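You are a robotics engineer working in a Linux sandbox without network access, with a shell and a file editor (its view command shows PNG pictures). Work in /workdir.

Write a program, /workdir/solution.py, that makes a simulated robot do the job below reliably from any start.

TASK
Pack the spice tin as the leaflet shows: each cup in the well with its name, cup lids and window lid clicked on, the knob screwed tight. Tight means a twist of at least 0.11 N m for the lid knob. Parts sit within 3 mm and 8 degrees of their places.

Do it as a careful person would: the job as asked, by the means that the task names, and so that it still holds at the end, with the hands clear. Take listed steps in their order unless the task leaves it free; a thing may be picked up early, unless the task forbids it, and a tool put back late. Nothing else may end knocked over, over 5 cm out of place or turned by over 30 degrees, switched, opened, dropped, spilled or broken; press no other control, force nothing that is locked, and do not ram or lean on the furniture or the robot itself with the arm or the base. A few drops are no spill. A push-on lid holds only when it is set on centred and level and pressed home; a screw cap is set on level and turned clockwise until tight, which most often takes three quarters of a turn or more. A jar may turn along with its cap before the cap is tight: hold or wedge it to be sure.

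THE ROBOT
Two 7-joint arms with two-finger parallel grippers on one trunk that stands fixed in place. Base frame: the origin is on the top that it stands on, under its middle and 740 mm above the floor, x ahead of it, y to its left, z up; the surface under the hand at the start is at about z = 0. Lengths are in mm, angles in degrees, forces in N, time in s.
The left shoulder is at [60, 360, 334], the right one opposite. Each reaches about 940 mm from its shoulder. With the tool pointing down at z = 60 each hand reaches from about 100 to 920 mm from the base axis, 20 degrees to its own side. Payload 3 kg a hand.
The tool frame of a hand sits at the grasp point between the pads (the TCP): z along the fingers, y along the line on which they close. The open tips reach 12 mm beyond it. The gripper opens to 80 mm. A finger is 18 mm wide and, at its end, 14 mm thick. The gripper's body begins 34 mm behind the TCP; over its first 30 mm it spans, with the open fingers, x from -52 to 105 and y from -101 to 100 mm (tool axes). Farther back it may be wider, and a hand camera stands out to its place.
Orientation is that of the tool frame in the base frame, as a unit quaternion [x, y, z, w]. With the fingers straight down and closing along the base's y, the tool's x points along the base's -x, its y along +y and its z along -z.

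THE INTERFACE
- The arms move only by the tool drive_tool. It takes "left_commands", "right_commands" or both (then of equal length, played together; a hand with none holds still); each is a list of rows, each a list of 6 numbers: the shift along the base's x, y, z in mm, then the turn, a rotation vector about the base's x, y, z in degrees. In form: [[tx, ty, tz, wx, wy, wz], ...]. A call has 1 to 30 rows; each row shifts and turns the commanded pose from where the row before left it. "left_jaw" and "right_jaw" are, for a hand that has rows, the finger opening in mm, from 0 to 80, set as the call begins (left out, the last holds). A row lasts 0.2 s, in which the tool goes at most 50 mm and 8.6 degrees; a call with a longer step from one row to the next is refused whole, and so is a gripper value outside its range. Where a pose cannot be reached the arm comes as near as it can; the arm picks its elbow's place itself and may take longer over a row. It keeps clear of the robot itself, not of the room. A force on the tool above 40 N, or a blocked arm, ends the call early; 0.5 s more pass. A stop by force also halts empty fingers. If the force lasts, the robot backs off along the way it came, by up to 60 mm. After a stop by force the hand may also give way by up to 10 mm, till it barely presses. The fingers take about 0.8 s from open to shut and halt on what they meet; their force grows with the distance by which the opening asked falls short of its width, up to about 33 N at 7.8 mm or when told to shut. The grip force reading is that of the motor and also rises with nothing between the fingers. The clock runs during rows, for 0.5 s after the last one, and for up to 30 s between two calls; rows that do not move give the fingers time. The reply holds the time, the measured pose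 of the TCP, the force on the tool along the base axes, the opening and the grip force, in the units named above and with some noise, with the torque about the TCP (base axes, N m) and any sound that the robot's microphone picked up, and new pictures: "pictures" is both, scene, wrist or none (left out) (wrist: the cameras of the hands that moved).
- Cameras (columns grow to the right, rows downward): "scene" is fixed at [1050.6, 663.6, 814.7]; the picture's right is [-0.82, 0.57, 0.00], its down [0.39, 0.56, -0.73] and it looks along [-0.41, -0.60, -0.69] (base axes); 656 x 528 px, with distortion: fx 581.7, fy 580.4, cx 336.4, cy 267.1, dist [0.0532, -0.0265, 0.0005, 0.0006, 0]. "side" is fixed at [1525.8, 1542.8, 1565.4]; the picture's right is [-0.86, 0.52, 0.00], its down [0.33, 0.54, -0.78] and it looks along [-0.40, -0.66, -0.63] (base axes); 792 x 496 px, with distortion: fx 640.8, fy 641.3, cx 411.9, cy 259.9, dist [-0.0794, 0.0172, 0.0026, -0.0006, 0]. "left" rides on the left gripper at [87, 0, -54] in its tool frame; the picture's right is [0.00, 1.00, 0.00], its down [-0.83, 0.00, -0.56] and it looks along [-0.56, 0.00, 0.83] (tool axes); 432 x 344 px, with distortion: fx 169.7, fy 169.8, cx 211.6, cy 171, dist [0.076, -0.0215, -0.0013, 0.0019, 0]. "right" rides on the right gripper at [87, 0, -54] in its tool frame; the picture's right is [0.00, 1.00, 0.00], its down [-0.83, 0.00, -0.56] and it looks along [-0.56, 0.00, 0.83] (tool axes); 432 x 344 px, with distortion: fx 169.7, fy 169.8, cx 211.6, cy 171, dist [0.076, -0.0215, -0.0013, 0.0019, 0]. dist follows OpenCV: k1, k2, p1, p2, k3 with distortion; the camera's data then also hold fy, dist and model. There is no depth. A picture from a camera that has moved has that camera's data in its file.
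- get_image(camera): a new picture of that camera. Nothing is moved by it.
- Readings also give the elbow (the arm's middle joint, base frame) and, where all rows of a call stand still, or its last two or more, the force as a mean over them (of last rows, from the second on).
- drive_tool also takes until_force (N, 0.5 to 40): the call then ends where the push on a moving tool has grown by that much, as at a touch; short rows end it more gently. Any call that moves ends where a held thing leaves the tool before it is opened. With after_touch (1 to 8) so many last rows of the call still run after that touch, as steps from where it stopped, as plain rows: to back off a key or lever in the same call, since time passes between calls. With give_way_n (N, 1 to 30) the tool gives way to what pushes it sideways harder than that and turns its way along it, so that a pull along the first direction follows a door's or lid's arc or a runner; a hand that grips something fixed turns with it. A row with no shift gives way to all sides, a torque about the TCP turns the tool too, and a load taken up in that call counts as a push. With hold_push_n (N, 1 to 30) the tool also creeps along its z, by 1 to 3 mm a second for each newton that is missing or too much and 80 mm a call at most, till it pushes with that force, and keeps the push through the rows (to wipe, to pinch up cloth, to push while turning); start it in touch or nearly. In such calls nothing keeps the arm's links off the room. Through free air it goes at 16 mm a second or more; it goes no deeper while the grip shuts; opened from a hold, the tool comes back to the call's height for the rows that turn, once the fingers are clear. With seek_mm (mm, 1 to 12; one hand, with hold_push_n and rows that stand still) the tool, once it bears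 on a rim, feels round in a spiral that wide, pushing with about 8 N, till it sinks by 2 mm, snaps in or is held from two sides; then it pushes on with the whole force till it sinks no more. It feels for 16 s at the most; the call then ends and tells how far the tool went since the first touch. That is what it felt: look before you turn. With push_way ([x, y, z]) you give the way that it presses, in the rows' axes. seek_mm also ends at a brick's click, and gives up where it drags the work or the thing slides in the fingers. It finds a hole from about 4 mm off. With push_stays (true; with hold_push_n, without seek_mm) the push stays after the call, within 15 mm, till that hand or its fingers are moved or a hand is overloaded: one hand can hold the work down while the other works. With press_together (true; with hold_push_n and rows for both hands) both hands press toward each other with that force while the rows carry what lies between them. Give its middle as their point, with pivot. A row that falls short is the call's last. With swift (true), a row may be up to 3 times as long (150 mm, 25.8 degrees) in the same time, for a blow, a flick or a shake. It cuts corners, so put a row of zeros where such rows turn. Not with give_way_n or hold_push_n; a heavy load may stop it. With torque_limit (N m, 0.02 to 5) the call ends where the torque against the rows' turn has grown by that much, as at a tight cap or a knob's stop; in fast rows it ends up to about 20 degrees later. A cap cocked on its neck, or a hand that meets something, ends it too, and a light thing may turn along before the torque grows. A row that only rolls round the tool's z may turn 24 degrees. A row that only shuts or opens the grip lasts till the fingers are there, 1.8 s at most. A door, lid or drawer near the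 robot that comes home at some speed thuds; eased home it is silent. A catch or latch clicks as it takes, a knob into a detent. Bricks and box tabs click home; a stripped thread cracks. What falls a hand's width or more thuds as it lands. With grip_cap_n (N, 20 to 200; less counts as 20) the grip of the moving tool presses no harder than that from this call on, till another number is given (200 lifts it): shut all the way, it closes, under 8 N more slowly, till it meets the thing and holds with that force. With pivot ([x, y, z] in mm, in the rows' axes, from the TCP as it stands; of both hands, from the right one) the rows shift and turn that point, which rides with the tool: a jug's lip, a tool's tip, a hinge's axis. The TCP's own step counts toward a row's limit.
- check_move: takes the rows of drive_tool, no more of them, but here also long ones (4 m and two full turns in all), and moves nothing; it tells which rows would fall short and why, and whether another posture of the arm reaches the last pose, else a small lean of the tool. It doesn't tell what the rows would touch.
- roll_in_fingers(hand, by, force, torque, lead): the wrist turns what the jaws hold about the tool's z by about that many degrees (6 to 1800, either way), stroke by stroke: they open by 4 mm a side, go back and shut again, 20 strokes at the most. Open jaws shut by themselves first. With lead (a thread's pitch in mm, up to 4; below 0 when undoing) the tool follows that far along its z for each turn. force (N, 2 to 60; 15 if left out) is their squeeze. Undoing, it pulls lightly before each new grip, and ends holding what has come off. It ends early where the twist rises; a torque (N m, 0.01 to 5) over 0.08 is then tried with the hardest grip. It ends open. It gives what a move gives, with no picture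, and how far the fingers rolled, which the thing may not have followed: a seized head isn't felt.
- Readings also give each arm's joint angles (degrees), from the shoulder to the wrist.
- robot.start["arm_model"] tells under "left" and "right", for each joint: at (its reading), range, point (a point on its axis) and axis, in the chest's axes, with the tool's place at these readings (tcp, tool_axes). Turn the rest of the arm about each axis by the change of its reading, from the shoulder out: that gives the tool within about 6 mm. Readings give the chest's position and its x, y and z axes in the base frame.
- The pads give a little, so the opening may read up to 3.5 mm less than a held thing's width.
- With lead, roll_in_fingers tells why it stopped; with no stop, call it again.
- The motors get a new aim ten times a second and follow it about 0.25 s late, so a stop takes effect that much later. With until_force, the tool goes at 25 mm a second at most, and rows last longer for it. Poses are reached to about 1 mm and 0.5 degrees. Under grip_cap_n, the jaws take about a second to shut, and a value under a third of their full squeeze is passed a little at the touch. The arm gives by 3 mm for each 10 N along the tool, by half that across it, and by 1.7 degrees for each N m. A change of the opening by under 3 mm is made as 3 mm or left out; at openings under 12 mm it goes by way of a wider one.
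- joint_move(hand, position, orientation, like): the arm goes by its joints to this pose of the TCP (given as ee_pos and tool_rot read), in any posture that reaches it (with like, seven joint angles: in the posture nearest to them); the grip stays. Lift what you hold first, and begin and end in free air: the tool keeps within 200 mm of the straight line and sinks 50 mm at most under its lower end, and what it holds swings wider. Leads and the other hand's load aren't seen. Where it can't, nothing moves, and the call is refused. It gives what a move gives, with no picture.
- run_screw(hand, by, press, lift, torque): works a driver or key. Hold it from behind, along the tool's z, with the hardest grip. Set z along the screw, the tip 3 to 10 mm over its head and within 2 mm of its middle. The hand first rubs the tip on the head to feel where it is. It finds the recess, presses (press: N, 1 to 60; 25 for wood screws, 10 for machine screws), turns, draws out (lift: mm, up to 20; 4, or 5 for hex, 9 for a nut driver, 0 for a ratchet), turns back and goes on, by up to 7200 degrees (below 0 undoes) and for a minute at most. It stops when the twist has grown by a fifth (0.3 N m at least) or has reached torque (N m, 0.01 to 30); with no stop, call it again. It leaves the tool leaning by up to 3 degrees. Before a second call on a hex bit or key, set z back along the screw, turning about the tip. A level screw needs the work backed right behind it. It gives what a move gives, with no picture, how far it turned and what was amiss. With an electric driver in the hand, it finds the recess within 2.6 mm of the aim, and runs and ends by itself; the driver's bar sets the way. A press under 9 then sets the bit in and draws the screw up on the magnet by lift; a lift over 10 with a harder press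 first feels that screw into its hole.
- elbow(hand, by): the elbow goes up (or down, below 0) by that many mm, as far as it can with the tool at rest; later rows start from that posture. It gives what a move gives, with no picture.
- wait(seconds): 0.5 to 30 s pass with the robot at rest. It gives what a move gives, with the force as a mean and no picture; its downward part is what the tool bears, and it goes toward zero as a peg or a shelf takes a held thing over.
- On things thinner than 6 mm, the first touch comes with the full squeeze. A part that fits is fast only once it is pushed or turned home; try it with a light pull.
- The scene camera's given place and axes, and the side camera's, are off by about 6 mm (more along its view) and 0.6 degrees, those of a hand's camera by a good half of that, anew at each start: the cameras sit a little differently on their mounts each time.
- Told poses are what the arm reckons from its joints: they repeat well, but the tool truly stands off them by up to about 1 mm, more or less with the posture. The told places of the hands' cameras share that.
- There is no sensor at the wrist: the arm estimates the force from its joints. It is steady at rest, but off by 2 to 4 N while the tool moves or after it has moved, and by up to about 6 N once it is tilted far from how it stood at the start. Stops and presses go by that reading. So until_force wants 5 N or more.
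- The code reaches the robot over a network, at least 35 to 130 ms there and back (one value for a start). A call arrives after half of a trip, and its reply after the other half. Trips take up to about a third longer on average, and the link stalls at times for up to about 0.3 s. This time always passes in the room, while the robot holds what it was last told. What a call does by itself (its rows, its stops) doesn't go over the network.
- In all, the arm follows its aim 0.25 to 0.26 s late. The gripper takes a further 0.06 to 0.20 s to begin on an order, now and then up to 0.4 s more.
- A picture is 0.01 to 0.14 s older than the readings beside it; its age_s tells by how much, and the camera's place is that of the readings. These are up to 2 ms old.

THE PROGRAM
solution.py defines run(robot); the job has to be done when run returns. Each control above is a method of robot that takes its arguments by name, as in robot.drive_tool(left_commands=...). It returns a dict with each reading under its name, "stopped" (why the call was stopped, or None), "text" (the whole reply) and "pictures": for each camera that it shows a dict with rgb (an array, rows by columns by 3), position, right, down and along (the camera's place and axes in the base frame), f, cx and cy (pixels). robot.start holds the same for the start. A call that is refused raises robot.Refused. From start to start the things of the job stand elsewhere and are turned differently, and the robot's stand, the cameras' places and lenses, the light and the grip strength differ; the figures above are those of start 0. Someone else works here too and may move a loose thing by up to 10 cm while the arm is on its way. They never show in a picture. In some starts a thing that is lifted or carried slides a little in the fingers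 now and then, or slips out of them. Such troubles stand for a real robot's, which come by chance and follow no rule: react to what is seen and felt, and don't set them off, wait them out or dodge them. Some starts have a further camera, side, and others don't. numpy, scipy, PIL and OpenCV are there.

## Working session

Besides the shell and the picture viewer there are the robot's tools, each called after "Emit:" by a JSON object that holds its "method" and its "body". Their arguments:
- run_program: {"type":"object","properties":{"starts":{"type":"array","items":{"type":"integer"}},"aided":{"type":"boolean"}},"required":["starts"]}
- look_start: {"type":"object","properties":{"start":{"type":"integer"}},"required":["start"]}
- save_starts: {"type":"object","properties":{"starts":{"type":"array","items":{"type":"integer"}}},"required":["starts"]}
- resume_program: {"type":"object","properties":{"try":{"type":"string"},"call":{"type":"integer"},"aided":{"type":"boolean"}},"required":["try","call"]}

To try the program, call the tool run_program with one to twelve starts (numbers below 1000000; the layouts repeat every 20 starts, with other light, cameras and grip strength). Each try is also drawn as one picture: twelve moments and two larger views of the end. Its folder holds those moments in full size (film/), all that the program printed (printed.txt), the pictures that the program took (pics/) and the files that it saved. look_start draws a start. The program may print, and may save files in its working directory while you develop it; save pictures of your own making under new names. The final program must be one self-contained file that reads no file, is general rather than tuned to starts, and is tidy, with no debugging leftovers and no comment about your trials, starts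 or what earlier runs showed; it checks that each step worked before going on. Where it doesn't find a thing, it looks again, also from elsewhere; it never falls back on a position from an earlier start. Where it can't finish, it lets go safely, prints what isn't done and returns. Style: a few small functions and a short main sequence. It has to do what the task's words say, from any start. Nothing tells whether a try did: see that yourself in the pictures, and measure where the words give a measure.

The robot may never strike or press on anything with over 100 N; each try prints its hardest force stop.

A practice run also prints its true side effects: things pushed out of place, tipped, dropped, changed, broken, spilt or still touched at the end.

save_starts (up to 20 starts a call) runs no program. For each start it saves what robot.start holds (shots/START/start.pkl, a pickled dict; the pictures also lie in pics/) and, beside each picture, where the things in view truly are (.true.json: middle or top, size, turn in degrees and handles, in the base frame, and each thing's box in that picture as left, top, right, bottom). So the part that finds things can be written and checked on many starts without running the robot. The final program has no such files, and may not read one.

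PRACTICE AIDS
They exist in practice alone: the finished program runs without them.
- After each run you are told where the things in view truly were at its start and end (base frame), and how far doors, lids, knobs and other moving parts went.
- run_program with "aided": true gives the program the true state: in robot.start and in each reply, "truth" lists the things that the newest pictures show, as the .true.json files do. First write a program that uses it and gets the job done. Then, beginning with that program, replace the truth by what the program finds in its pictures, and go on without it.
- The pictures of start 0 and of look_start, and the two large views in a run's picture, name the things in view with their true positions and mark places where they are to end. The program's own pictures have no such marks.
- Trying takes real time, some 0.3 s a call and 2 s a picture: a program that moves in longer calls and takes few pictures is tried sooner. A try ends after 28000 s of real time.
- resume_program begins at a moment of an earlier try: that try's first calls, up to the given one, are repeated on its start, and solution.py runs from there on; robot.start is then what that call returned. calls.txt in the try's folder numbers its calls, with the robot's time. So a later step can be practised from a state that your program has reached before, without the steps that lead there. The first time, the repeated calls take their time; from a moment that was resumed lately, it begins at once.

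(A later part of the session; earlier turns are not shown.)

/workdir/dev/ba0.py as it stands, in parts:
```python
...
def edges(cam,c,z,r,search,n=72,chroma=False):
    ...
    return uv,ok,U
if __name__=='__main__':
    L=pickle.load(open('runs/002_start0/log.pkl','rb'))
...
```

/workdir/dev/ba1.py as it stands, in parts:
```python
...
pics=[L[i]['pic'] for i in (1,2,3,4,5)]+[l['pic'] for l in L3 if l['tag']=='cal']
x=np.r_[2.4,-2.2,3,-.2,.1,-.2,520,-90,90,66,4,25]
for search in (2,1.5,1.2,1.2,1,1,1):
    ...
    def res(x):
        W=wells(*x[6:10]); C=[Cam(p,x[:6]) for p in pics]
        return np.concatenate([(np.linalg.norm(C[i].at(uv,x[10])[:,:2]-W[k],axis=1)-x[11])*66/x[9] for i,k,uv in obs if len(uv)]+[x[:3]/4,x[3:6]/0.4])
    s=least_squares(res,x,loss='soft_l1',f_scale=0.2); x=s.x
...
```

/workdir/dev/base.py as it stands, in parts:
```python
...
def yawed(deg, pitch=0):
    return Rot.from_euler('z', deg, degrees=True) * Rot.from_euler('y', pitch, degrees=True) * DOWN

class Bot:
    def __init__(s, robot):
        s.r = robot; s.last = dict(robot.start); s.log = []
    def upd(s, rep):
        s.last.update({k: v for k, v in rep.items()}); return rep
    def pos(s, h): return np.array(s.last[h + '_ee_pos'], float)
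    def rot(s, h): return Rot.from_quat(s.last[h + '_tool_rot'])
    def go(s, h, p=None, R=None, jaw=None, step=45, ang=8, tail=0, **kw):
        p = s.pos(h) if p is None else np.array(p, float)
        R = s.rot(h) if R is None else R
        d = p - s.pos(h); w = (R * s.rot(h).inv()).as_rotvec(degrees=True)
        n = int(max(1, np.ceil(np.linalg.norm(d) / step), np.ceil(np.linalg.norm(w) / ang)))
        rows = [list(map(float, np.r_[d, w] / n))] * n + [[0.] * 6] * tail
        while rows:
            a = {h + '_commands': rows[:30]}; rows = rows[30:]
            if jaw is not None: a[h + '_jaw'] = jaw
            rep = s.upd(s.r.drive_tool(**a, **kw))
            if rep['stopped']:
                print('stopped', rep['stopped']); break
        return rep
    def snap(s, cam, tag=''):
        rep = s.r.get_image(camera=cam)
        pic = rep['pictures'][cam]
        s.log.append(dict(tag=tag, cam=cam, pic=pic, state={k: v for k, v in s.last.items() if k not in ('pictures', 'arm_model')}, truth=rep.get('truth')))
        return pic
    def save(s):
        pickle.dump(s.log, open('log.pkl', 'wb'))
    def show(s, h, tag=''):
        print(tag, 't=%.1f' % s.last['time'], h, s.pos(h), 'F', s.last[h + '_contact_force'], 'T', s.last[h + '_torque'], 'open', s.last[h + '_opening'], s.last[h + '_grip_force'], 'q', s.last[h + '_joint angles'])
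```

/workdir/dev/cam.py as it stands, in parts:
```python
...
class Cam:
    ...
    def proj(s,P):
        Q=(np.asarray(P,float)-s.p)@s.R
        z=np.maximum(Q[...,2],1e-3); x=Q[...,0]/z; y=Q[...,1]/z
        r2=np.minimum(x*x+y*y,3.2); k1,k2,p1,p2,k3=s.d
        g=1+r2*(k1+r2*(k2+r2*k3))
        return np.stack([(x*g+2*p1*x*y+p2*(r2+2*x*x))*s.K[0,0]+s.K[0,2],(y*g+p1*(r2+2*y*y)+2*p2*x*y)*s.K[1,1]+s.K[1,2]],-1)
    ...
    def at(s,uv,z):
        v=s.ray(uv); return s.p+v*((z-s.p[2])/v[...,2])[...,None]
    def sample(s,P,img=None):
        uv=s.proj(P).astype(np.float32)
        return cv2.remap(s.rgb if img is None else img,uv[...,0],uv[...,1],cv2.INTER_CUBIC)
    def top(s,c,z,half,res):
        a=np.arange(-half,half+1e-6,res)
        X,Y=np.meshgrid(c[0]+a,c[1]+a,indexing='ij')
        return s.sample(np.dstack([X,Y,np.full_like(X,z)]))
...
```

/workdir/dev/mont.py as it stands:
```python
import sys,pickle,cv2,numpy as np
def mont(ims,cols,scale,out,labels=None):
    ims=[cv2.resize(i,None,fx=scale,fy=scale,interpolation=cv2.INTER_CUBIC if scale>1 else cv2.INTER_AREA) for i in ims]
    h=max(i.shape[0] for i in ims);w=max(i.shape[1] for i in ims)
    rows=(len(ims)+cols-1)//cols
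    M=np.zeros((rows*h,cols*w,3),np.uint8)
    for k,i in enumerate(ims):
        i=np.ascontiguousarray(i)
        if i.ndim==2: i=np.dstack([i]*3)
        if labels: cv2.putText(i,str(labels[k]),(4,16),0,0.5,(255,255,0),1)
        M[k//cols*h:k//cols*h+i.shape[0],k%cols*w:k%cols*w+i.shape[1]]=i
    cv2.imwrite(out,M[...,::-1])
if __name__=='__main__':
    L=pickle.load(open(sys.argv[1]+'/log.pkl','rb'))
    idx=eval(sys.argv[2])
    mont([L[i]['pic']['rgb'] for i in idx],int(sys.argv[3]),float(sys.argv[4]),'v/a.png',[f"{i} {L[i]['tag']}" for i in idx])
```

View /workdir/v/a.png

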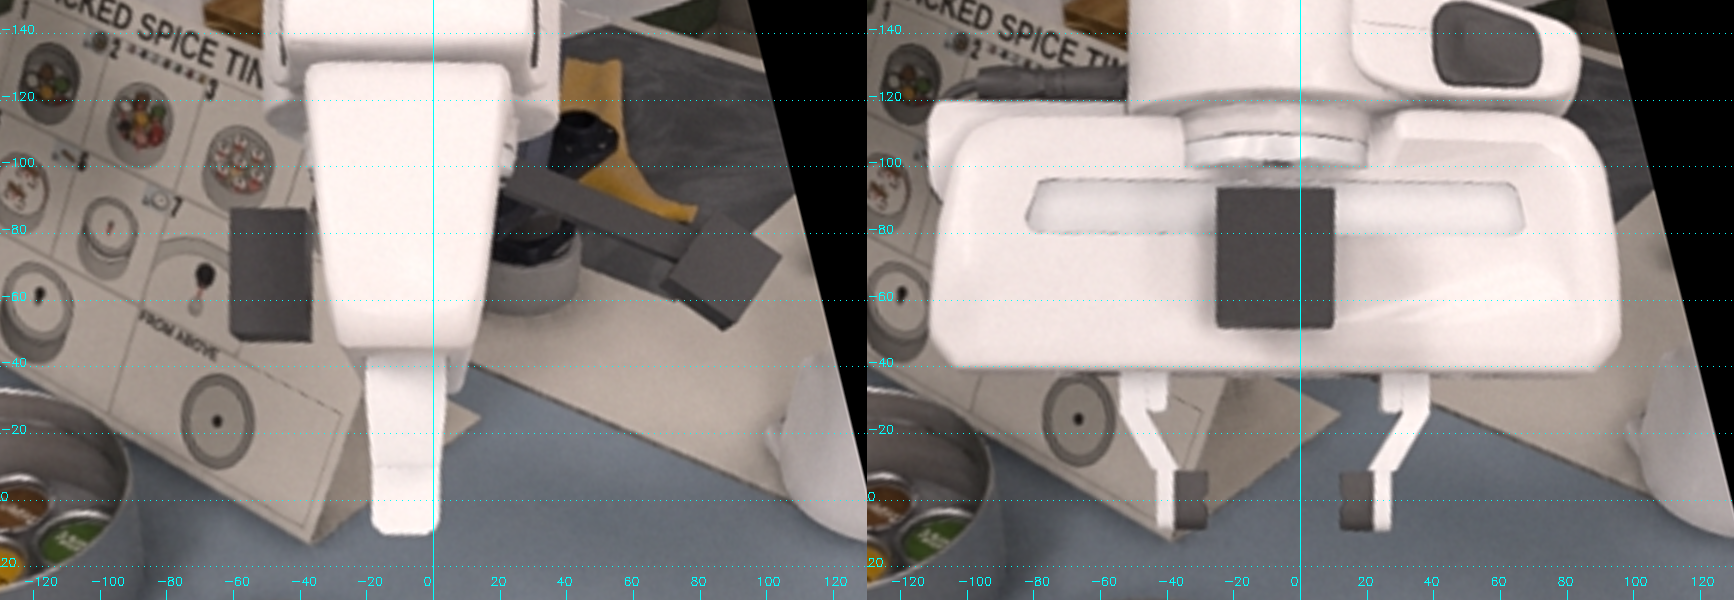

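View /workdir/v/b.png

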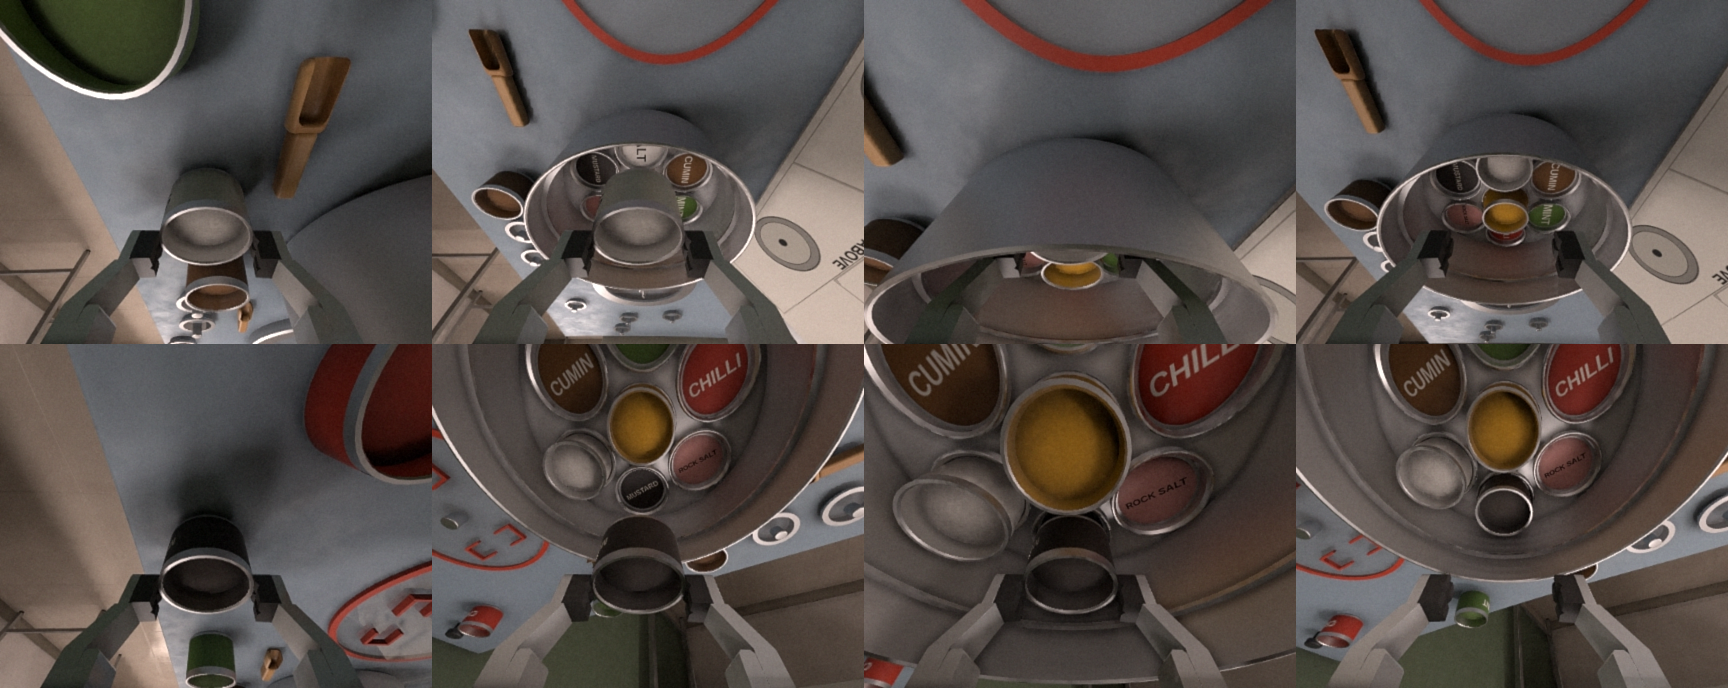

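```bash
cd /workdir; sed -i 's/^x=np.r_\[2.4,-2.2,3,-.2,.1,-.2,520,-90,90,66,4,25\]/x=np.r_[2.4,-2.2,3,-.2,.1,-.2,520,-90,90,66,4,25]/; s/+\[x\[:3\]\/4,x\[3:6\]\/0.4\])/+[x[:3]\/4,x[3:6]\/0.4,[(x[10]-4)*300]])/' dev/ba1.py; python3 dev/ba1.py | tail -1; cat > dev/t.py <<'EOF'
import pickle,sys
from cam import *
L=pickle.load(open('runs/002_start0/log.pkl','rb'))
corr=np.load('v/corr0.npy')
c=Cam(L[14]['pic'],corr)
for z in (15,20,25): print('knob',c.at(np.array([(1601-1296)/1.5,(818-516)/1.5]),z))
c=Cam(L[16]['pic'])
for z in (20,25): print('boss',c.at(np.array([(972-648)/1.5,(1309-1032)/1.5]),z))
EOF
python3 dev/t.py
```

```text
[  2.53  -2.91   3.91  -0.12   0.12  -0.25 520.12 -89.98  90.16  66.02   4.    24.76] 0.10211226186328792 3900
knob [ 668.52695172 -614.08154461   15.        ]
knob [ 663.60468173 -613.76573893   20.        ]
knob [ 658.68241173 -613.44993325   25.        ]
boss [515.86596581 164.10942743  20.        ]
boss [511.85492153 163.94278875  25.        ]
```

```bash
cd /workdir; cat dev/base.py > solution.py; cat >> solution.py <<'EOF'

def views(b, h, xy, tag, yaws, z=38):
    b.go(h, [*xy, 130], yawed(yaws[0]), jaw=80)
    for y in yaws:
        a = np.radians(y); u = np.array([np.cos(a), np.sin(a)])
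        b.go(h, [*xy, 75], yawed(y), tail=1); b.snap(h, tag)
        b.go(h, [*(xy + 85 * u), 62], yawed(y), tail=1); b.snap(h, tag)
        b.go(h, [*xy, 75], yawed(y))
        b.go(h, [*xy, z], yawed(y), tail=1); b.snap(h, tag)
        b.go(h, [*xy, 75], yawed(y))

def grip(b, h, xy, z, tag):
    b.go(h, [*xy, z], step=15, jaw=45, tail=1)
    b.go(h, jaw=0, tail=5); b.show(h, tag + ' grip'); b.snap(h, tag + ' grip')
    b.go(h, jaw=45, tail=3)
    b.go(h, [*xy, 130])

def run(robot):
    b = Bot(robot)
    h = 'right'
    b.go('left', [520, 420, 380], yawed(0))
    views(b, h, np.array([659., -613.5]), 'knob', [0, -45], z=50)
    views(b, h, np.array([513., 162]), 'window', [0], z=45); grip(b, h, [513, 162], 30, 'window')
    views(b, h, np.array([712., 71]), 'lid', [0], z=35); grip(b, h, [712, 71], 23, 'lid')
    views(b, h, np.array([499., -338]), 'inner', [0], z=50); b.go(h, R=yawed(90)); grip(b, h, [499, -338], 22, 'inner')
    b.go(h, [647, 55, 130], yawed(90)); b.go(h, [647, 55, 62]); b.snap(h, 'scoop')
    b.go(h, [647, 140, 62]); b.snap(h, 'scoop'); b.go(h, [647, 140, 130]); b.go(h, [647, 55, 130], yawed(0))
    b.go(h, [720, 48, 55]); b.snap(h, 'scoop')
    b.save()
EOF
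```

```text
(no output)
```

Emit:
{"method": "run_program", "body": {"starts": [0]}}

```text
start 0: the program ran to its end; ended at 82 s after 70 calls; force stops 1, the hardest at 40 N; side effects: none; picture: runs/005_start0/film.png
truly, at the start (base frame, mm): spice tin middle [520.0, -90.0, 41.0], turned 90.0 degrees; turmeric cup middle [734.0, -350.0, 18.0], turned -11.0 degrees; chilli cup middle [659.0, -517.0, 18.0], turned -80.0 degrees; mint cup middle [723.0, -271.0, 18.0], turned 160.0 degrees; cumin cup middle [687.0, -93.0, 18.0], turned -142.0 degrees; salt cup middle [695.0, -171.0, 18.0], turned 90.0 degrees; mustard cup middle [726.0, -429.0, 18.0], turned 89.0 degrees; rock salt cup middle [463.0, -597.0, 18.0], turned -69.0 degrees; inner lid middle [499.0, -338.0, 10.0], turned 90.0 degrees; spice scoop middle [644.0, -217.0, 7.0], turned 90.0 degrees; spice scoop middle [647.0, 48.0, 7.0], turned 91.0 degrees; cup lid middle [708.0, -3.0, 10.0], turned 90.0 degrees; cup lid middle [712.0, 71.0, 10.0], turned 93.0 degrees; cup lid middle [742.0, 171.0, 10.0], turned -64.0 degrees; cup lid middle [685.0, 285.0, 10.0], turned 27.0 degrees; cup lid middle [580.0, 462.0, 10.0], turned -179.0 degrees
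truly, at the end (base frame, mm): spice tin middle [520.0, -90.0, 41.0], turned 90.0 degrees; turmeric cup middle [734.0, -350.0, 18.0], turned -11.0 degrees; chilli cup middle [659.0, -517.0, 18.0], turned -80.0 degrees; mint cup middle [723.0, -271.0, 18.0], turned 160.0 degrees; cumin cup middle [687.0, -93.0, 18.0], turned -142.0 degrees; salt cup middle [695.0, -171.0, 18.0], turned 90.0 degrees; mustard cup middle [726.0, -429.0, 18.0], turned 89.0 degrees; rock salt cup middle [463.0, -597.0, 18.0], turned -69.0 degrees; inner lid middle [499.0, -338.0, 10.0], turned 90.0 degrees; spice scoop middle [644.0, -217.0, 7.0], turned 90.0 degrees; spice scoop middle [647.0, 48.0, 7.0], turned 91.0 degrees; cup lid middle [708.0, -3.0, 10.0], turned 90.0 degrees; cup lid middle [712.0, 71.0, 10.0], turned 93.0 degrees; cup lid middle [742.0, 171.0, 10.0], turned -64.0 degrees; cup lid middle [685.0, 285.0, 10.0], turned 27.0 degrees; cup lid middle [580.0, 462.0, 10.0], turned -179.0 degrees
stopped stopped in row 3 (right hand): the force on the tool passed its limit at 40 N (the readings are from after the stop); the commanded pose is now the measured one
window grip t=31.6 right [513.5 162.7  30.5] F [-0.8, 0.4, 0.7] T [0.0, -0.04, -0.02] open 19.1 34.0 q [45.9, 49.4, 3.6, 90.5, -4.4, 40.3, 51.9]
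lid grip t=47.5 right [712.1  71.4  22.3] F [-0.6, -0.3, 0.4] T [0.0, -0.13, 0.05] open 12.5 32.6 q [32.5, 70.3, 1.8, 51.7, -1.6, 58.3, 34.0]
inner grip t=66.2 right [ 499.2 -337.5   22. ] F [-0.3, -0.2, 1.4] T [-0.01, 0.02, -0.02] open 16.8 33.1 q [-6.6, 23.6, 6.6, 145.9, -15.5, 10.9, -75.3]
```

```bash
cd /workdir; cat > dev/t.py <<'EOF'
import pickle,sys
from cam import *
from mont import mont
L=pickle.load(open('runs/005_start0/log.pkl','rb'))
corr=np.load('v/corr0.npy')
P={'knob':(659,-613.5),'window':(513,162),'lid':(712,71),'inner':(499,-338),'scoop':(647,48)}
out=[];lab=[]
for i,l in enumerate(L):
    c=Cam(l['pic'],corr); k=l['tag'].split()[0]
    u,v=c.proj([*P[k],12]); 
    im=cv2.warpAffine(l['pic']['rgb'],np.array([[3,0,-3*u+150],[0,3,-3*v+150]],float),(300,300),flags=cv2.INTER_CUBIC)
    out.append(im[::-1,::-1]); lab.append(f"{i} {l['tag']}")
    print(i,l['tag'],l['state']['right_ee_pos'],l['state']['time'])
mont(out,7,0.85,'v/a.png',lab)
EOF
python3 dev/t.py
```

```text
0 knob [659.1, -612.5, 75.4] 6.0
1 knob [745.0, -613.5, 62.9] 7.5
2 knob [659.8, -614.2, 49.6] 9.6
3 knob [659.2, -613.2, 75.1] 12.7
4 knob [713.6, -668.2, 63.1] 14.2
5 knob [659.0, -613.7, 50.4] 16.5
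6 window [512.8, 161.3, 74.5] 23.1
7 window [597.5, 161.7, 61.9] 24.4
8 window [513.3, 162.5, 43.8] 26.6
9 window grip [513.5, 162.7, 30.5] 31.6
10 lid [711.9, 69.8, 75.2] 39.1
11 lid [739.9, 70.2, 70.5] 40.4
12 lid [711.5, 70.9, 34.4] 42.7
13 lid grip [712.1, 71.4, 22.3] 47.5
14 inner [499.3, -337.3, 74.5] 54.7
15 inner [583.7, -338.7, 62.4] 56.0
16 inner [498.6, -337.7, 50.2] 58.3
17 inner grip [499.2, -337.5, 22.0] 66.2
18 scoop [647.3, 53.7, 62.6] 73.1
19 scoop [648.1, 139.3, 62.2] 75.0
20 scoop [719.9, 47.8, 55.0] 81.3
```

View /workdir/v/a.png

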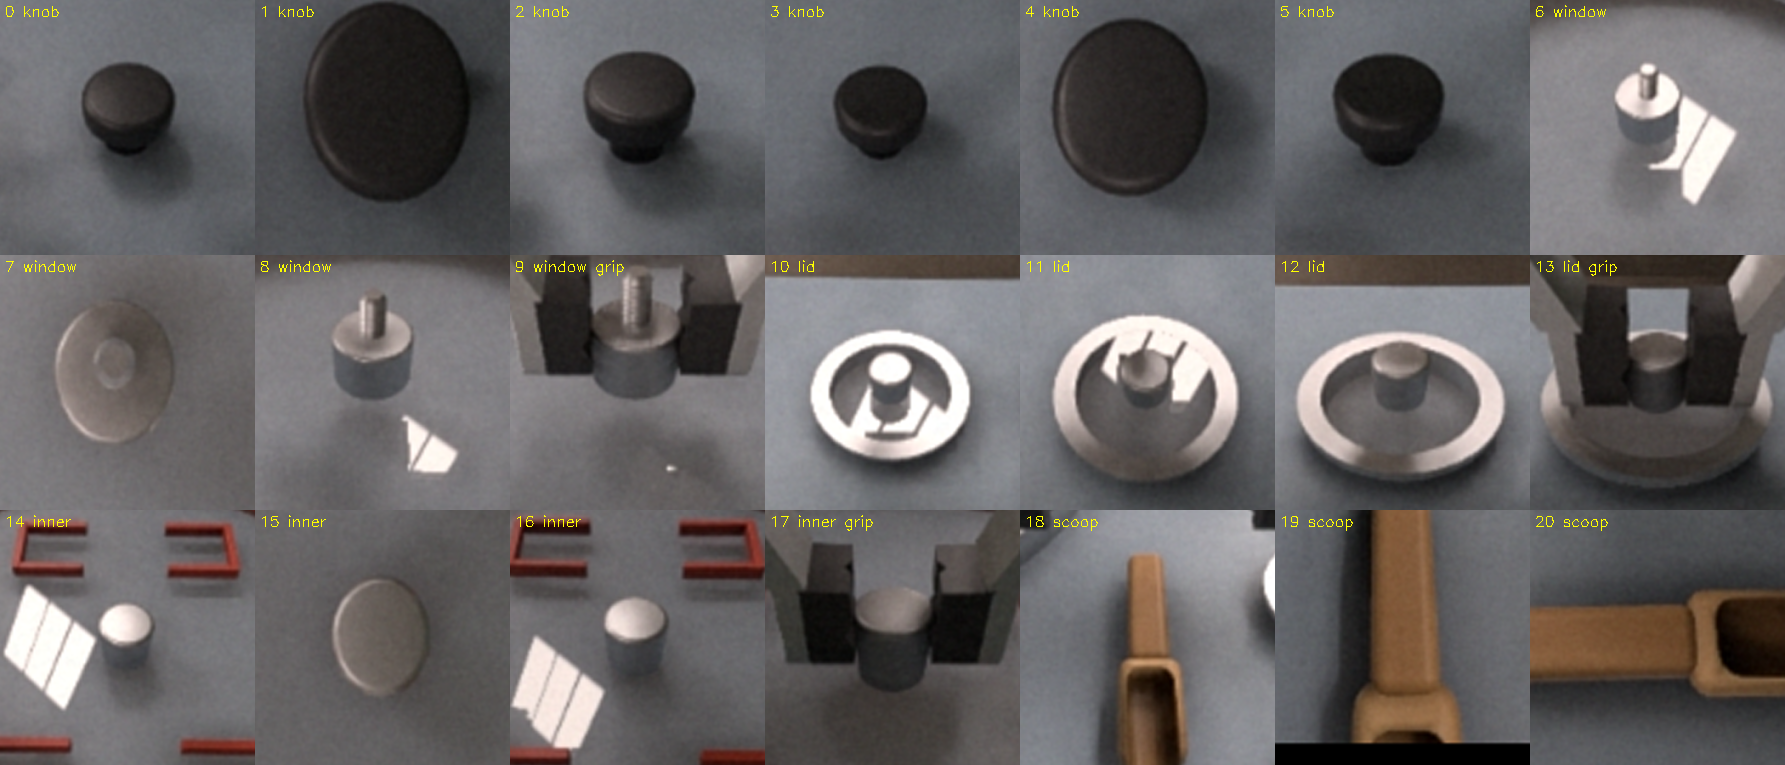

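```bash
cd /workdir; cat > dev/geo.py <<'EOF'
import pickle,sys
from ba0 import *
from mont import mont
np.set_printoptions(suppress=True,linewidth=150,precision=2)
L=pickle.load(open('runs/005_start0/log.pkl','rb'))
L2=pickle.load(open('runs/002_start0/log.pkl','rb'))
L4=pickle.load(open('runs/004_start0/log.pkl','rb'))
corr=np.load('v/corr0.npy')
C=[Cam(l['pic'],corr) for l in L]; C2=[Cam(l['pic'],corr) for l in L2]; C4=[Cam(l['pic'],corr) for l in L4]
def fit(name,cams,x,side=0,searches=(2.5,1.5,1,1,1)):
    x=np.array(x,float)
    for s in searches:
        obs=[]
        for c in cams:
            uv,ok,U=edges(c,x[:2],x[2],x[3],s,n=120)
            P=x[:2]+U*x[3]; v=c.p[:2]-P; dot=(v*U).sum(1)/(c.p[2]-x[2])
            if side: ok&=dot*side>0.02
            obs.append(uv[ok])
        f=lambda x:np.concatenate([np.linalg.norm(c.at(uv,x[2])[:,:2]-x[:2],axis=1)-x[3] for c,uv in zip(cams,obs) if len(uv)])
        r=least_squares(f,x,loss='soft_l1',f_scale=0.15); x=r.x
    print(name,x,np.median(abs(r.fun)).round(2),len(r.fun)); return x
if __name__=='__main__':
    fit('knob head',C[:6]+[C2[14]],[659,-613.5,24,15],-1)
    fit('boss top',C[6:9],[513,162,31,10])
    fit('stud top',C[6:9],[513,162,42,3],searches=(1,1,1))
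    fit('window outer',C[6:9],[513,162,16,110],-1,(5,3,2,1))
    fit('window inner',C[6:9],[513,162,16,82],0,(5,3,2,1))
    fit('lid outer',C[10:13]+[C2[13],C2[12]],[712,71,8,26],-1)
    fit('lid inner',C[10:13]+[C2[13],C2[12]],[712,71,8,19.5])
    fit('lid knob',C[10:13]+[C2[13],C2[12]],[712,71,20,6.5],searches=(1,1,1))
    fit('inner outer',[C2[9],C2[10],C[14],C[15],C[16]],[499,-338,4,103],-1)
    fit('inner inner',[C2[9],C2[10],C[14],C[15],C[16]],[499,-338,4,95],1)
    fit('inner knob',[C2[9],C2[10],C[14],C[15],C[16]],[499,-338,19,8.5],searches=(1,1,1))
    fit('tin outer',C2[1:6],[520,-90,82,107],-1,(1.2,1,1))
    fit('tin ledge',C2[1:6],[520,-90,56,99],0,(3,2,1))
    fit('cup outer',[C2[12],C2[13],C2[11]],[687,-93,36,26],-1,(1,1,1))
    ims=[C2[10].top((499,-338),z,60,0.2) for z in (4,10)]+[C[15].top((499,-338),z,60,0.2) for z in (10,)]+[C[i].top((647,48),z,60,0.2) for i,z in((20,10),(18,10),(19,10))]
    for im in ims:
        im[::50,::5]=255; im[::5,::50]=255
    mont(ims,3,0.9,'v/a.png')
EOF
python3 dev/geo.py
```

```text
knob head [ 664.16 -613.8    21.35   14.6 ] 0.11 462
boss top [514.81 164.77  25.73   9.52] 0.26 248
stud top [512.18 161.8   41.96   3.  ] 0.3 155
window outer [514.62 165.14  14.69 107.48] 0.14 152
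window inner [514.42 164.9   14.45  84.57] 0.14 211
lid outer [711.36  71.4    9.55  26.04] 0.1 299
lid inner [711.28  71.4    9.2   20.19] 0.11 532
lid knob [711.49  71.68  19.83   6.44] 0.28 423
inner outer [ 499.55 -337.45    3.64  102.82] 0.1 421Traceback (most recent call last):
  File "/workdir/dev/geo.py", line 32, in <module>
    fit('inner inner',[C2[9],C2[10],C[14],C[15],C[16]],[499,-338,4,95],1)
    ~~~^^^^^^^^^^^^^^^^^^^^^^^^^^^^^^^^^^^^^^^^^^^^^^^^^^^^^^^^^^^^^^^^^^
  File "/workdir/dev/geo.py", line 20, in fit
    r=least_squares(f,x,loss='soft_l1',f_scale=0.15); x=r.x
    return func(*args, **kwargs)
    vector_fun = VectorFunction(
        fun_wrapped,
    ...<6 lines>...
        workers=workers
    )
    self._update_fun()
    ~~~~~~~~~~~~~~~~^^
    self.f = self.fun_wrapped(xp_copy(self.x))
             ~~~~~~~~~~~~~~~~^^^^^^^^^^^^^^^^^
    return np.atleast_1d(self.fun(x))
                         ~~~~~~~~^^^
    return self.f(x, *self.args, **self.kwargs)
           ~~~~~~^^^^^^^^^^^^^^^^^^^^^^^^^^^^^^
  File "/workdir/dev/geo.py", line 19, in <lambda>
    f=lambda x:np.concatenate([np.linalg.norm(c.at(uv,x[2])[:,:2]-x[:2],axis=1)-x[3] for c,uv in zip(cams,obs) if len(uv)])
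               ~~~~~~~~~~~~~~^^^^^^^^^^^^^^^^^^^^^^^^^^^^^^^^^^^^^^^^^^^^^^^^^^^^^^^^^^^^^^^^^^^^^^^^^^^^^^^^^^^^^^^^^^^^^^
ValueError: need at least one array to concatenate
```

View /workdir/v/a.png

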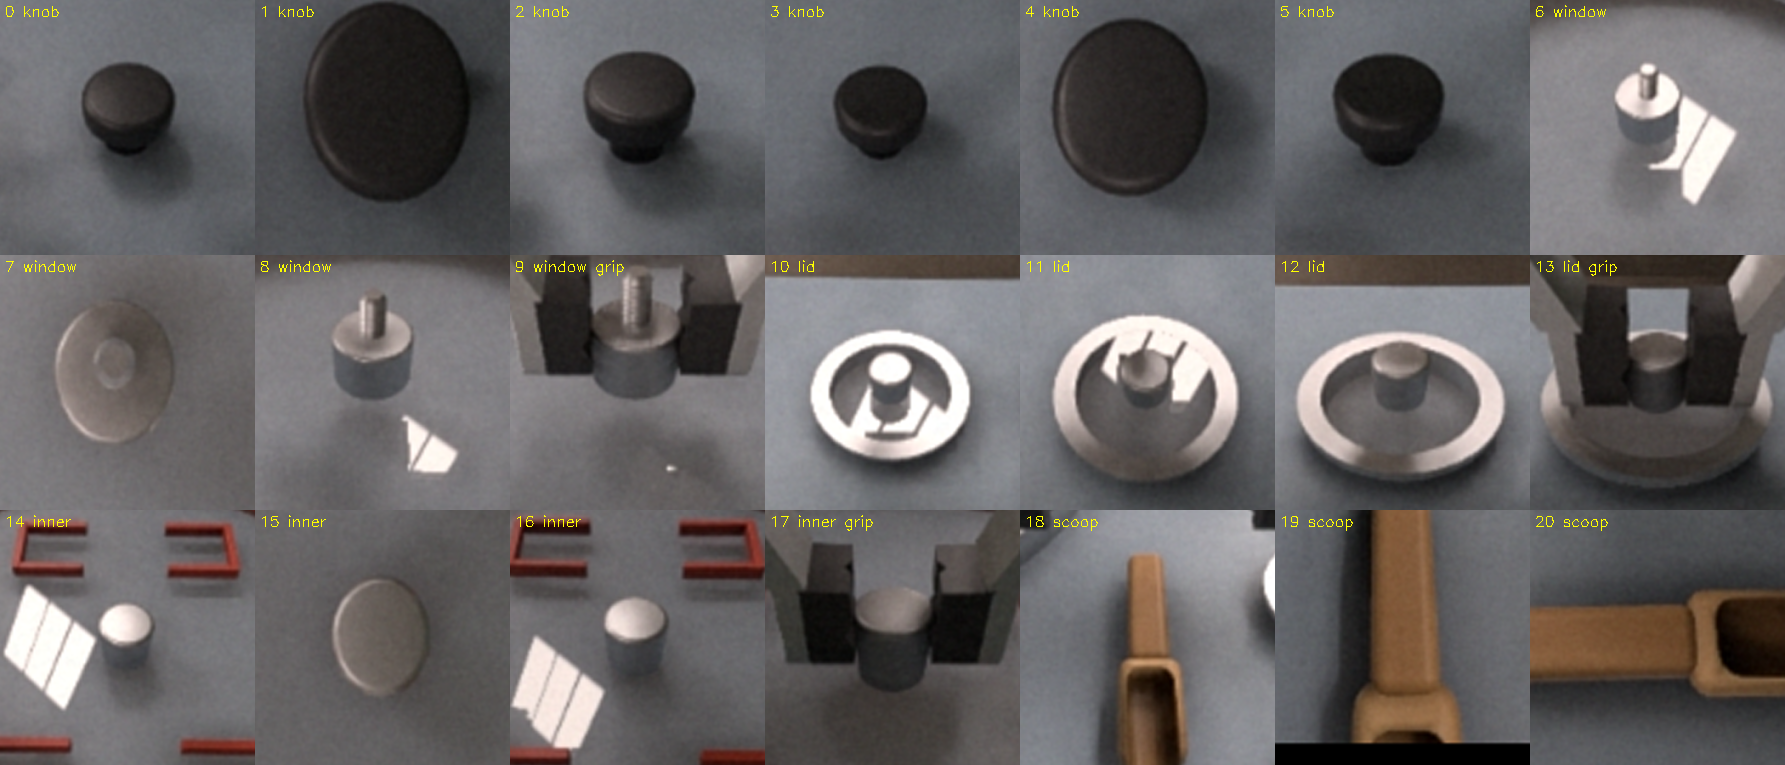

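```bash
cd /workdir; sed -i 's/\[499,-338,4,95\],1)/[499,-338,4,95],0)/; s/fit(.boss top.,C\[6:9\],\[513,162,31,10\])/fit("boss top",C[6:9],[514.5,165,28,10],0,(1,1,1))/; s/fit(.stud top.,C\[6:9\],\[513,162,42,3\]/fit("stud top",C[6:9],[514.5,165,39,3]/' dev/geo.py; python3 dev/geo.py && cp v/a.png v/geo.png
```

```text
knob head [ 664.16 -613.8    21.35   14.6 ] 0.11 462
boss top [514.87 164.58  25.83   9.63] 0.28 232
stud top [514.13 164.11  39.82   2.7 ] 0.21 159
window outer [514.62 165.14  14.69 107.48] 0.14 152
window inner [514.42 164.9   14.45  84.57] 0.14 211
lid outer [711.36  71.4    9.55  26.04] 0.1 299
lid inner [711.28  71.4    9.2   20.19] 0.11 532
lid knob [711.49  71.68  19.83   6.44] 0.28 423
inner outer [ 499.55 -337.45    3.64  102.82] 0.1 421
inner inner [ 495.88 -337.4     8.52   91.79] 0.12 384
inner knob [ 499.62 -337.18   18.11    7.97] 0.11 600
tin outer [519.96 -89.78  81.45 106.62] 0.27 180
tin ledge [520.22 -89.84  57.76  98.95] 0.16 379
cup outer [687.63 -93.31  35.72  26.23] 0.1 97
```

View /workdir/v/geo.png

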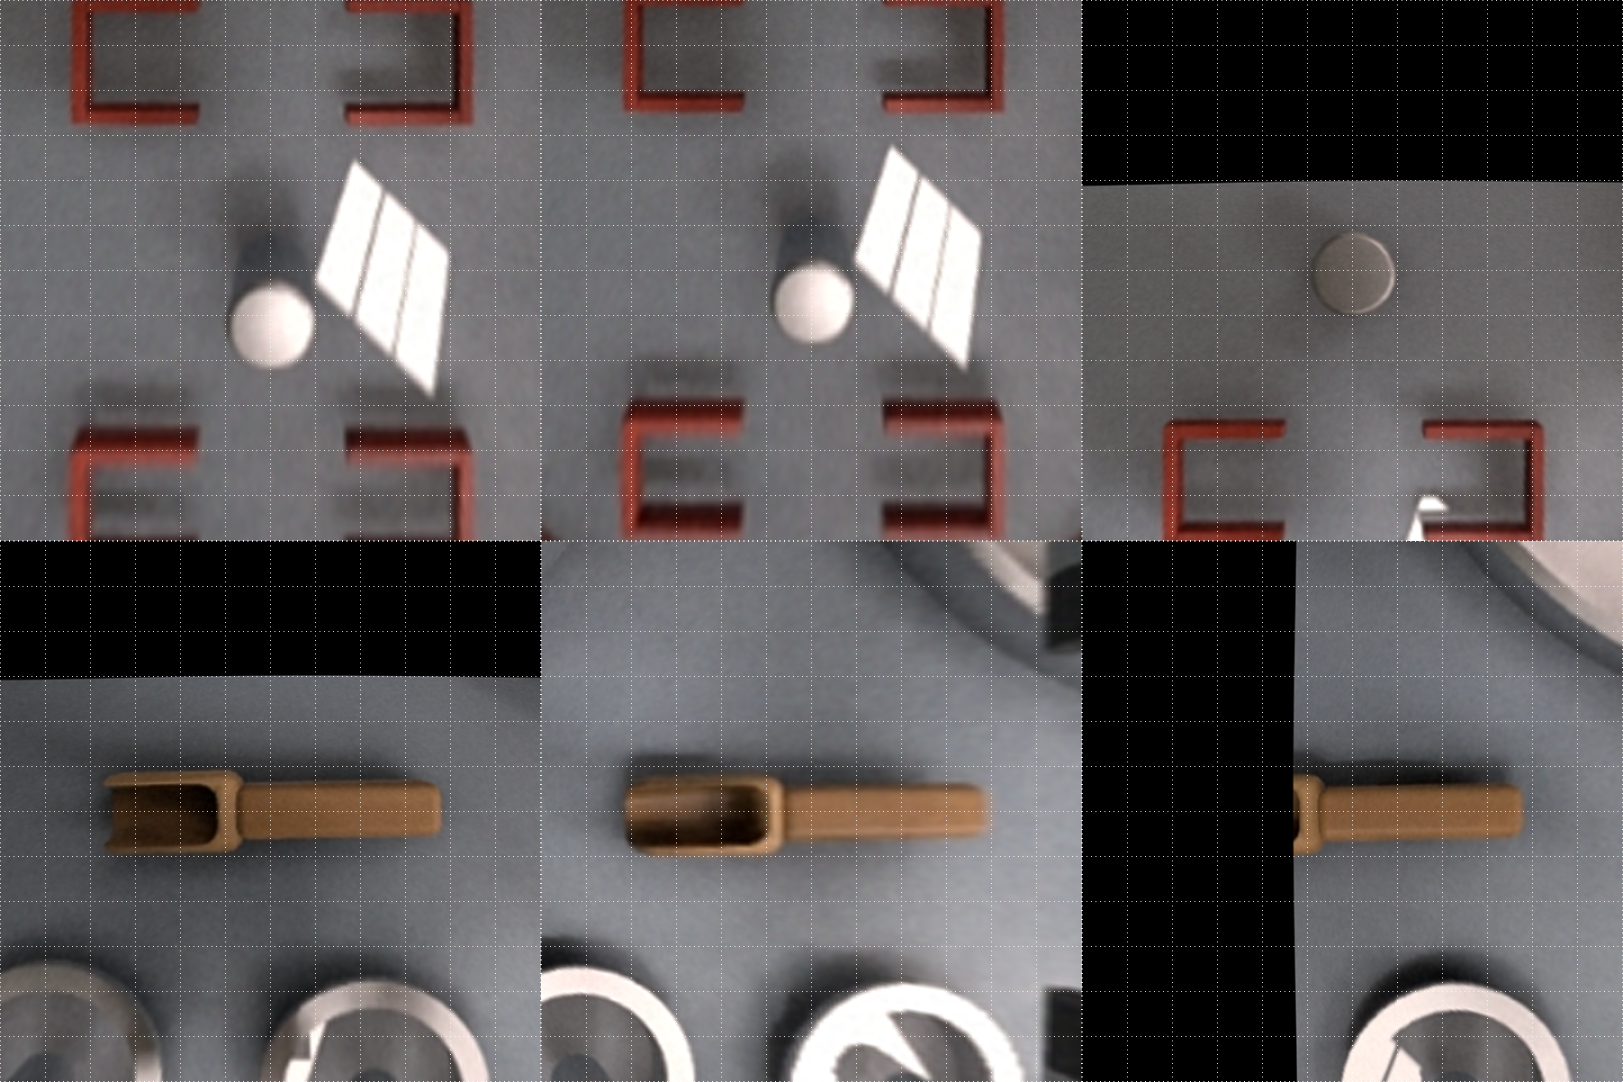

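```bash
cd /workdir; sed -n 10,42p runs/005_start0/calls.txt | tr '\n' ';'; cat > dev/t.py <<'EOF'
from geo import *
import pickle
S=pickle.load(open('shots/0/start.pkl','rb'))
def top(c,x0,x1,y0,y1,res,z=0):
    X,Y=np.meshgrid(np.arange(x0,x1,res),np.arange(y0,y1,res),indexing='ij')
    im=c.sample(np.dstack([X,Y,np.full_like(X,z)])).copy()
    im[::int(100/res),::4]=255; im[::4,::int(100/res)]=255
    return im
mont([top(Cam(S['pictures']['side']),100,900,-900,900,2.),top(Cam(S['pictures']['scene']),100,900,-900,900,2.),np.hstack([L[4]['pic']['rgb'],L[3]['pic']['rgb']])],2,1,'v/a.png')
EOF
python3 dev/t.py
```

```text
10 10.7 s drive_tool;11 12.7 s drive_tool;12 12.9 s get_image;13 14.2 s drive_tool;14 14.5 s get_image;15 15.5 s drive_tool;16 16.5 s drive_tool;17 16.6 s get_image;18 17.6 s drive_tool;19 21.8 s drive_tool;20 23.1 s drive_tool;21 23.2 s get_image;22 24.4 s drive_tool;23 24.6 s get_image;24 25.6 s drive_tool;25 26.6 s drive_tool;26 26.7 s get_image;27 27.6 s drive_tool;28 29.2 s drive_tool;29 31.6 s drive_tool;30 31.7 s get_image;31 33.5 s drive_tool;32 34.8 s drive_tool;33 37.1 s drive_tool;34 39.1 s drive_tool;35 39.2 s get_image;36 40.4 s drive_tool;37 40.5 s get_image;38 41.7 s drive_tool;39 42.7 s drive_tool;40 42.9 s get_image;41 43.7 s drive_tool;42 45.3 s drive_tool;
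```

View /workdir/v/a.png

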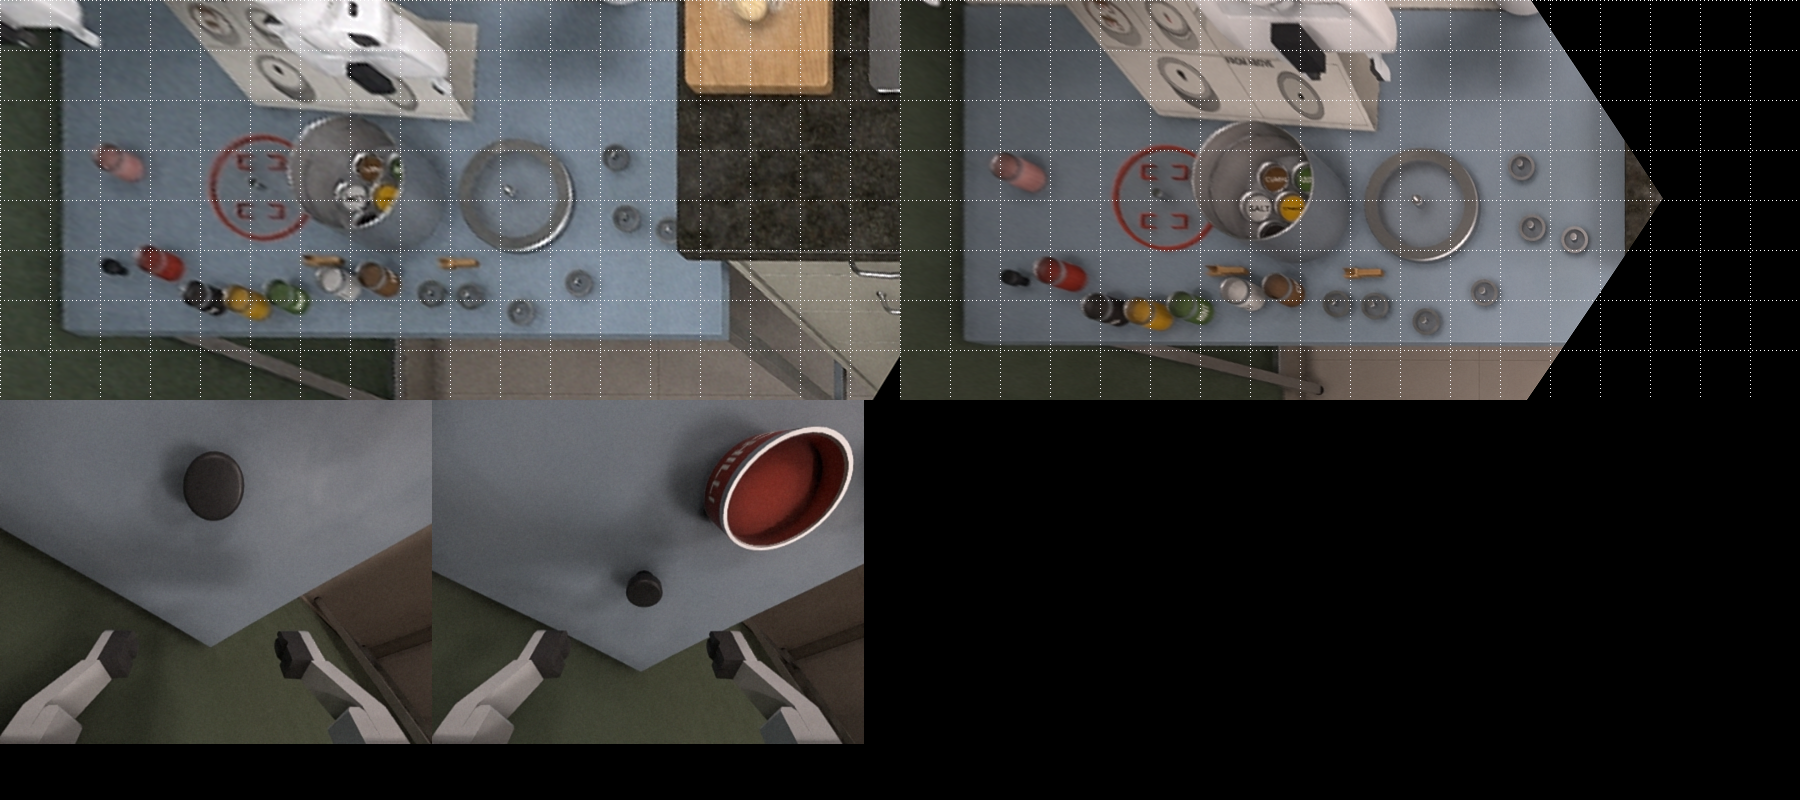

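```bash
cd /workdir; cat > dev/t.py <<'EOF'
from geo import *
print(C[3].at(np.array([208.,270]),0),C[4].at(np.array([211.,246]),0),C[4].at(np.array([2.,130]),0))
for i in (3,4,5): print({k:v for k,v in L[i]['state'].items() if k.startswith('right_') or k=='stopped'})
for i in (6,7,8,9): print(i,L[i]['state']['stopped'])
EOF
python3 dev/t.py
```

```text
[ 776.55 -730.97   -0.  ] [ 777.99 -731.04   -0.  ] [ 586.12 -733.95    0.  ]
{'stopped': None, 'right_ee_pos': [659.2, -613.2, 75.1], 'right_tool_rot': [0.381, 0.925, 0.003, 0.001], 'right_contact_force': [0.5, 0.3, -0.7], 'right_torque': [-0.12, -0.06, 0.01], 'right_opening': 80.0, 'right_grip_force': 0.1, 'right_joint angles': [-9.7, 39.1, -14.1, 103.5, 14.7, 39.1, 12.6], 'right_elbow': [313.8, -424.0, 528.9]}
{'stopped': 'stopped in row 3 (right hand): the force on the tool passed its limit at 40 N (the readings are from after the stop); the commanded pose is now the measured one', 'right_ee_pos': [713.6, -668.2, 63.1], 'right_tool_rot': [0.387, 0.922, -0.005, -0.003], 'right_contact_force': [0.5, 0.8, 0.4], 'right_torque': [-0.19, 0.04, -0.11], 'right_opening': 80.0, 'right_grip_force': 0.0, 'right_joint angles': [-14.1, 51.9, -14.2, 81.5, 14.1, 48.7, 13.2], 'right_elbow': [343.9, -451.9, 466.1]}
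{'stopped': None, 'right_ee_pos': [659.0, -613.7, 50.4], 'right_tool_rot': [0.383, 0.924, 0.002, -0.002], 'right_contact_force': [-0.2, 1.0, 0.5], 'right_torque': [-0.22, -0.08, -0.11], 'right_opening': 80.0, 'right_grip_force': 0.1, 'right_joint angles': [-10.3, 42.1, -13.5, 102.4, 15.1, 37.5, 12.6], 'right_elbow': [324.0, -427.0, 515.0]}
6 None
7 None
8 None
9 None
```

```bash
cd /workdir; python3 - <<'EOF'
s=open('dev/base.py').read()
s=s.replace("s.r = robot; s.last = dict(robot.start); s.log = []","s.r = robot; s.last = dict(robot.start); s.log = []; s.cmd = {}")
s=s.replace("""        p = s.pos(h) if p is None else np.array(p, float)
        R = s.rot(h) if R is None else R
        d = p - s.pos(h); w = (R * s.rot(h).inv()).as_rotvec(degrees=True)
""","""        p0, R0 = s.cmd.get(h) or (s.pos(h), s.rot(h))
        p = p0 if p is None else np.array(p, float)
        R = R0 if R is None else R
        d = p - p0; w = (R * R0.inv()).as_rotvec(degrees=True)
        s.cmd[h] = (p, R)
""")
s=s.replace("print('stopped', rep['stopped']); break","print('stopped', rep['stopped'][:110]); s.cmd[h] = None; break")
s=s.replace("""    def upd(s, rep):
""","""    def upd(s, rep):
        x = [l for l in rep['text'].split('\\n') if not l.startswith(('left', 'right', 'time', 'chest', 'truth', 'stopped'))]
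        if x: print('   TEXT', x, [k for k in rep if not k.startswith(('left', 'right', 'time', 'chest'))])
""")
s=s.replace(", 'q', s.last[h + '_joint angles'])",")")
open('dev/base.py','w').write(s)
EOF
cat dev/base.py > solution.py; cat >> solution.py <<'EOF'

def pick(b, h, xy, z, yaw, tag, jaw=40):
    b.go(h, [*b.pos(h)[:2], 140]); b.go(h, [*xy, 140], yawed(yaw), jaw=jaw)
    b.go(h, [*xy, z + 20], tail=1); b.snap(h, tag)
    b.go(h, [*xy, z], step=10, tail=1)
    b.go(h, jaw=0, tail=5, grip_cap_n=200); b.show(h, tag + ' grip'); b.snap(h, tag + ' grip')
    b.go(h, [*xy, 145], step=25, tail=2); b.show(h, tag + ' up'); b.snap(h, tag + ' up')

def creep(b, h, xy, z0, z1, tag, fmax=30):
    for z in np.arange(z0, z1, -1.):
        r = b.go(h, [*xy, z], tail=0); print('  cmd', z, 'z', b.pos(h), b.last[h + '_contact_force'], b.last[h + '_opening'])
        if b.last[h + '_contact_force'][2] > fmax or r['stopped']: break

def run(robot):
    b = Bot(robot)
    h = 'right'
    pick(b, h, [711.4, 71.4], 23, 0, 'lid')
    b.go(h, [520, -90, 145]); b.snap(h, 'over'); b.go(h, [520, -90, 70], tail=1); b.snap(h, 'near')
    creep(b, h, [520, -90], 66, 40, 'lid')
    b.go(h, [520, -90, b.pos(h)[2] + 1]); b.show(h); b.snap(h, 'set')
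    b.go(h, jaw=30, tail=3); b.go(h, [520, -90, 120]); b.snap(h, 'done')
    pick(b, h, [708, -3], 23, 0, 'lid')
    b.go(h, [578.5, -123, 145], yawed(-30)); b.snap(h, 'over'); b.go(h, [578.5, -123, 70], tail=1); b.snap(h, 'near')
    creep(b, h, [578.5, -123], 66, 40, 'lid')
    b.go(h, [578.5, -123, b.pos(h)[2] + 1]); b.show(h); b.snap(h, 'set')
    b.go(h, jaw=30, tail=3); b.go(h, [577, -123, 120]); b.snap(h, 'done')
    b.save()
EOF
tail -2 runs/004_start0/calls.txt
```

```text
66 111.3 s drive_tool
67 112.2 s drive_tool
```

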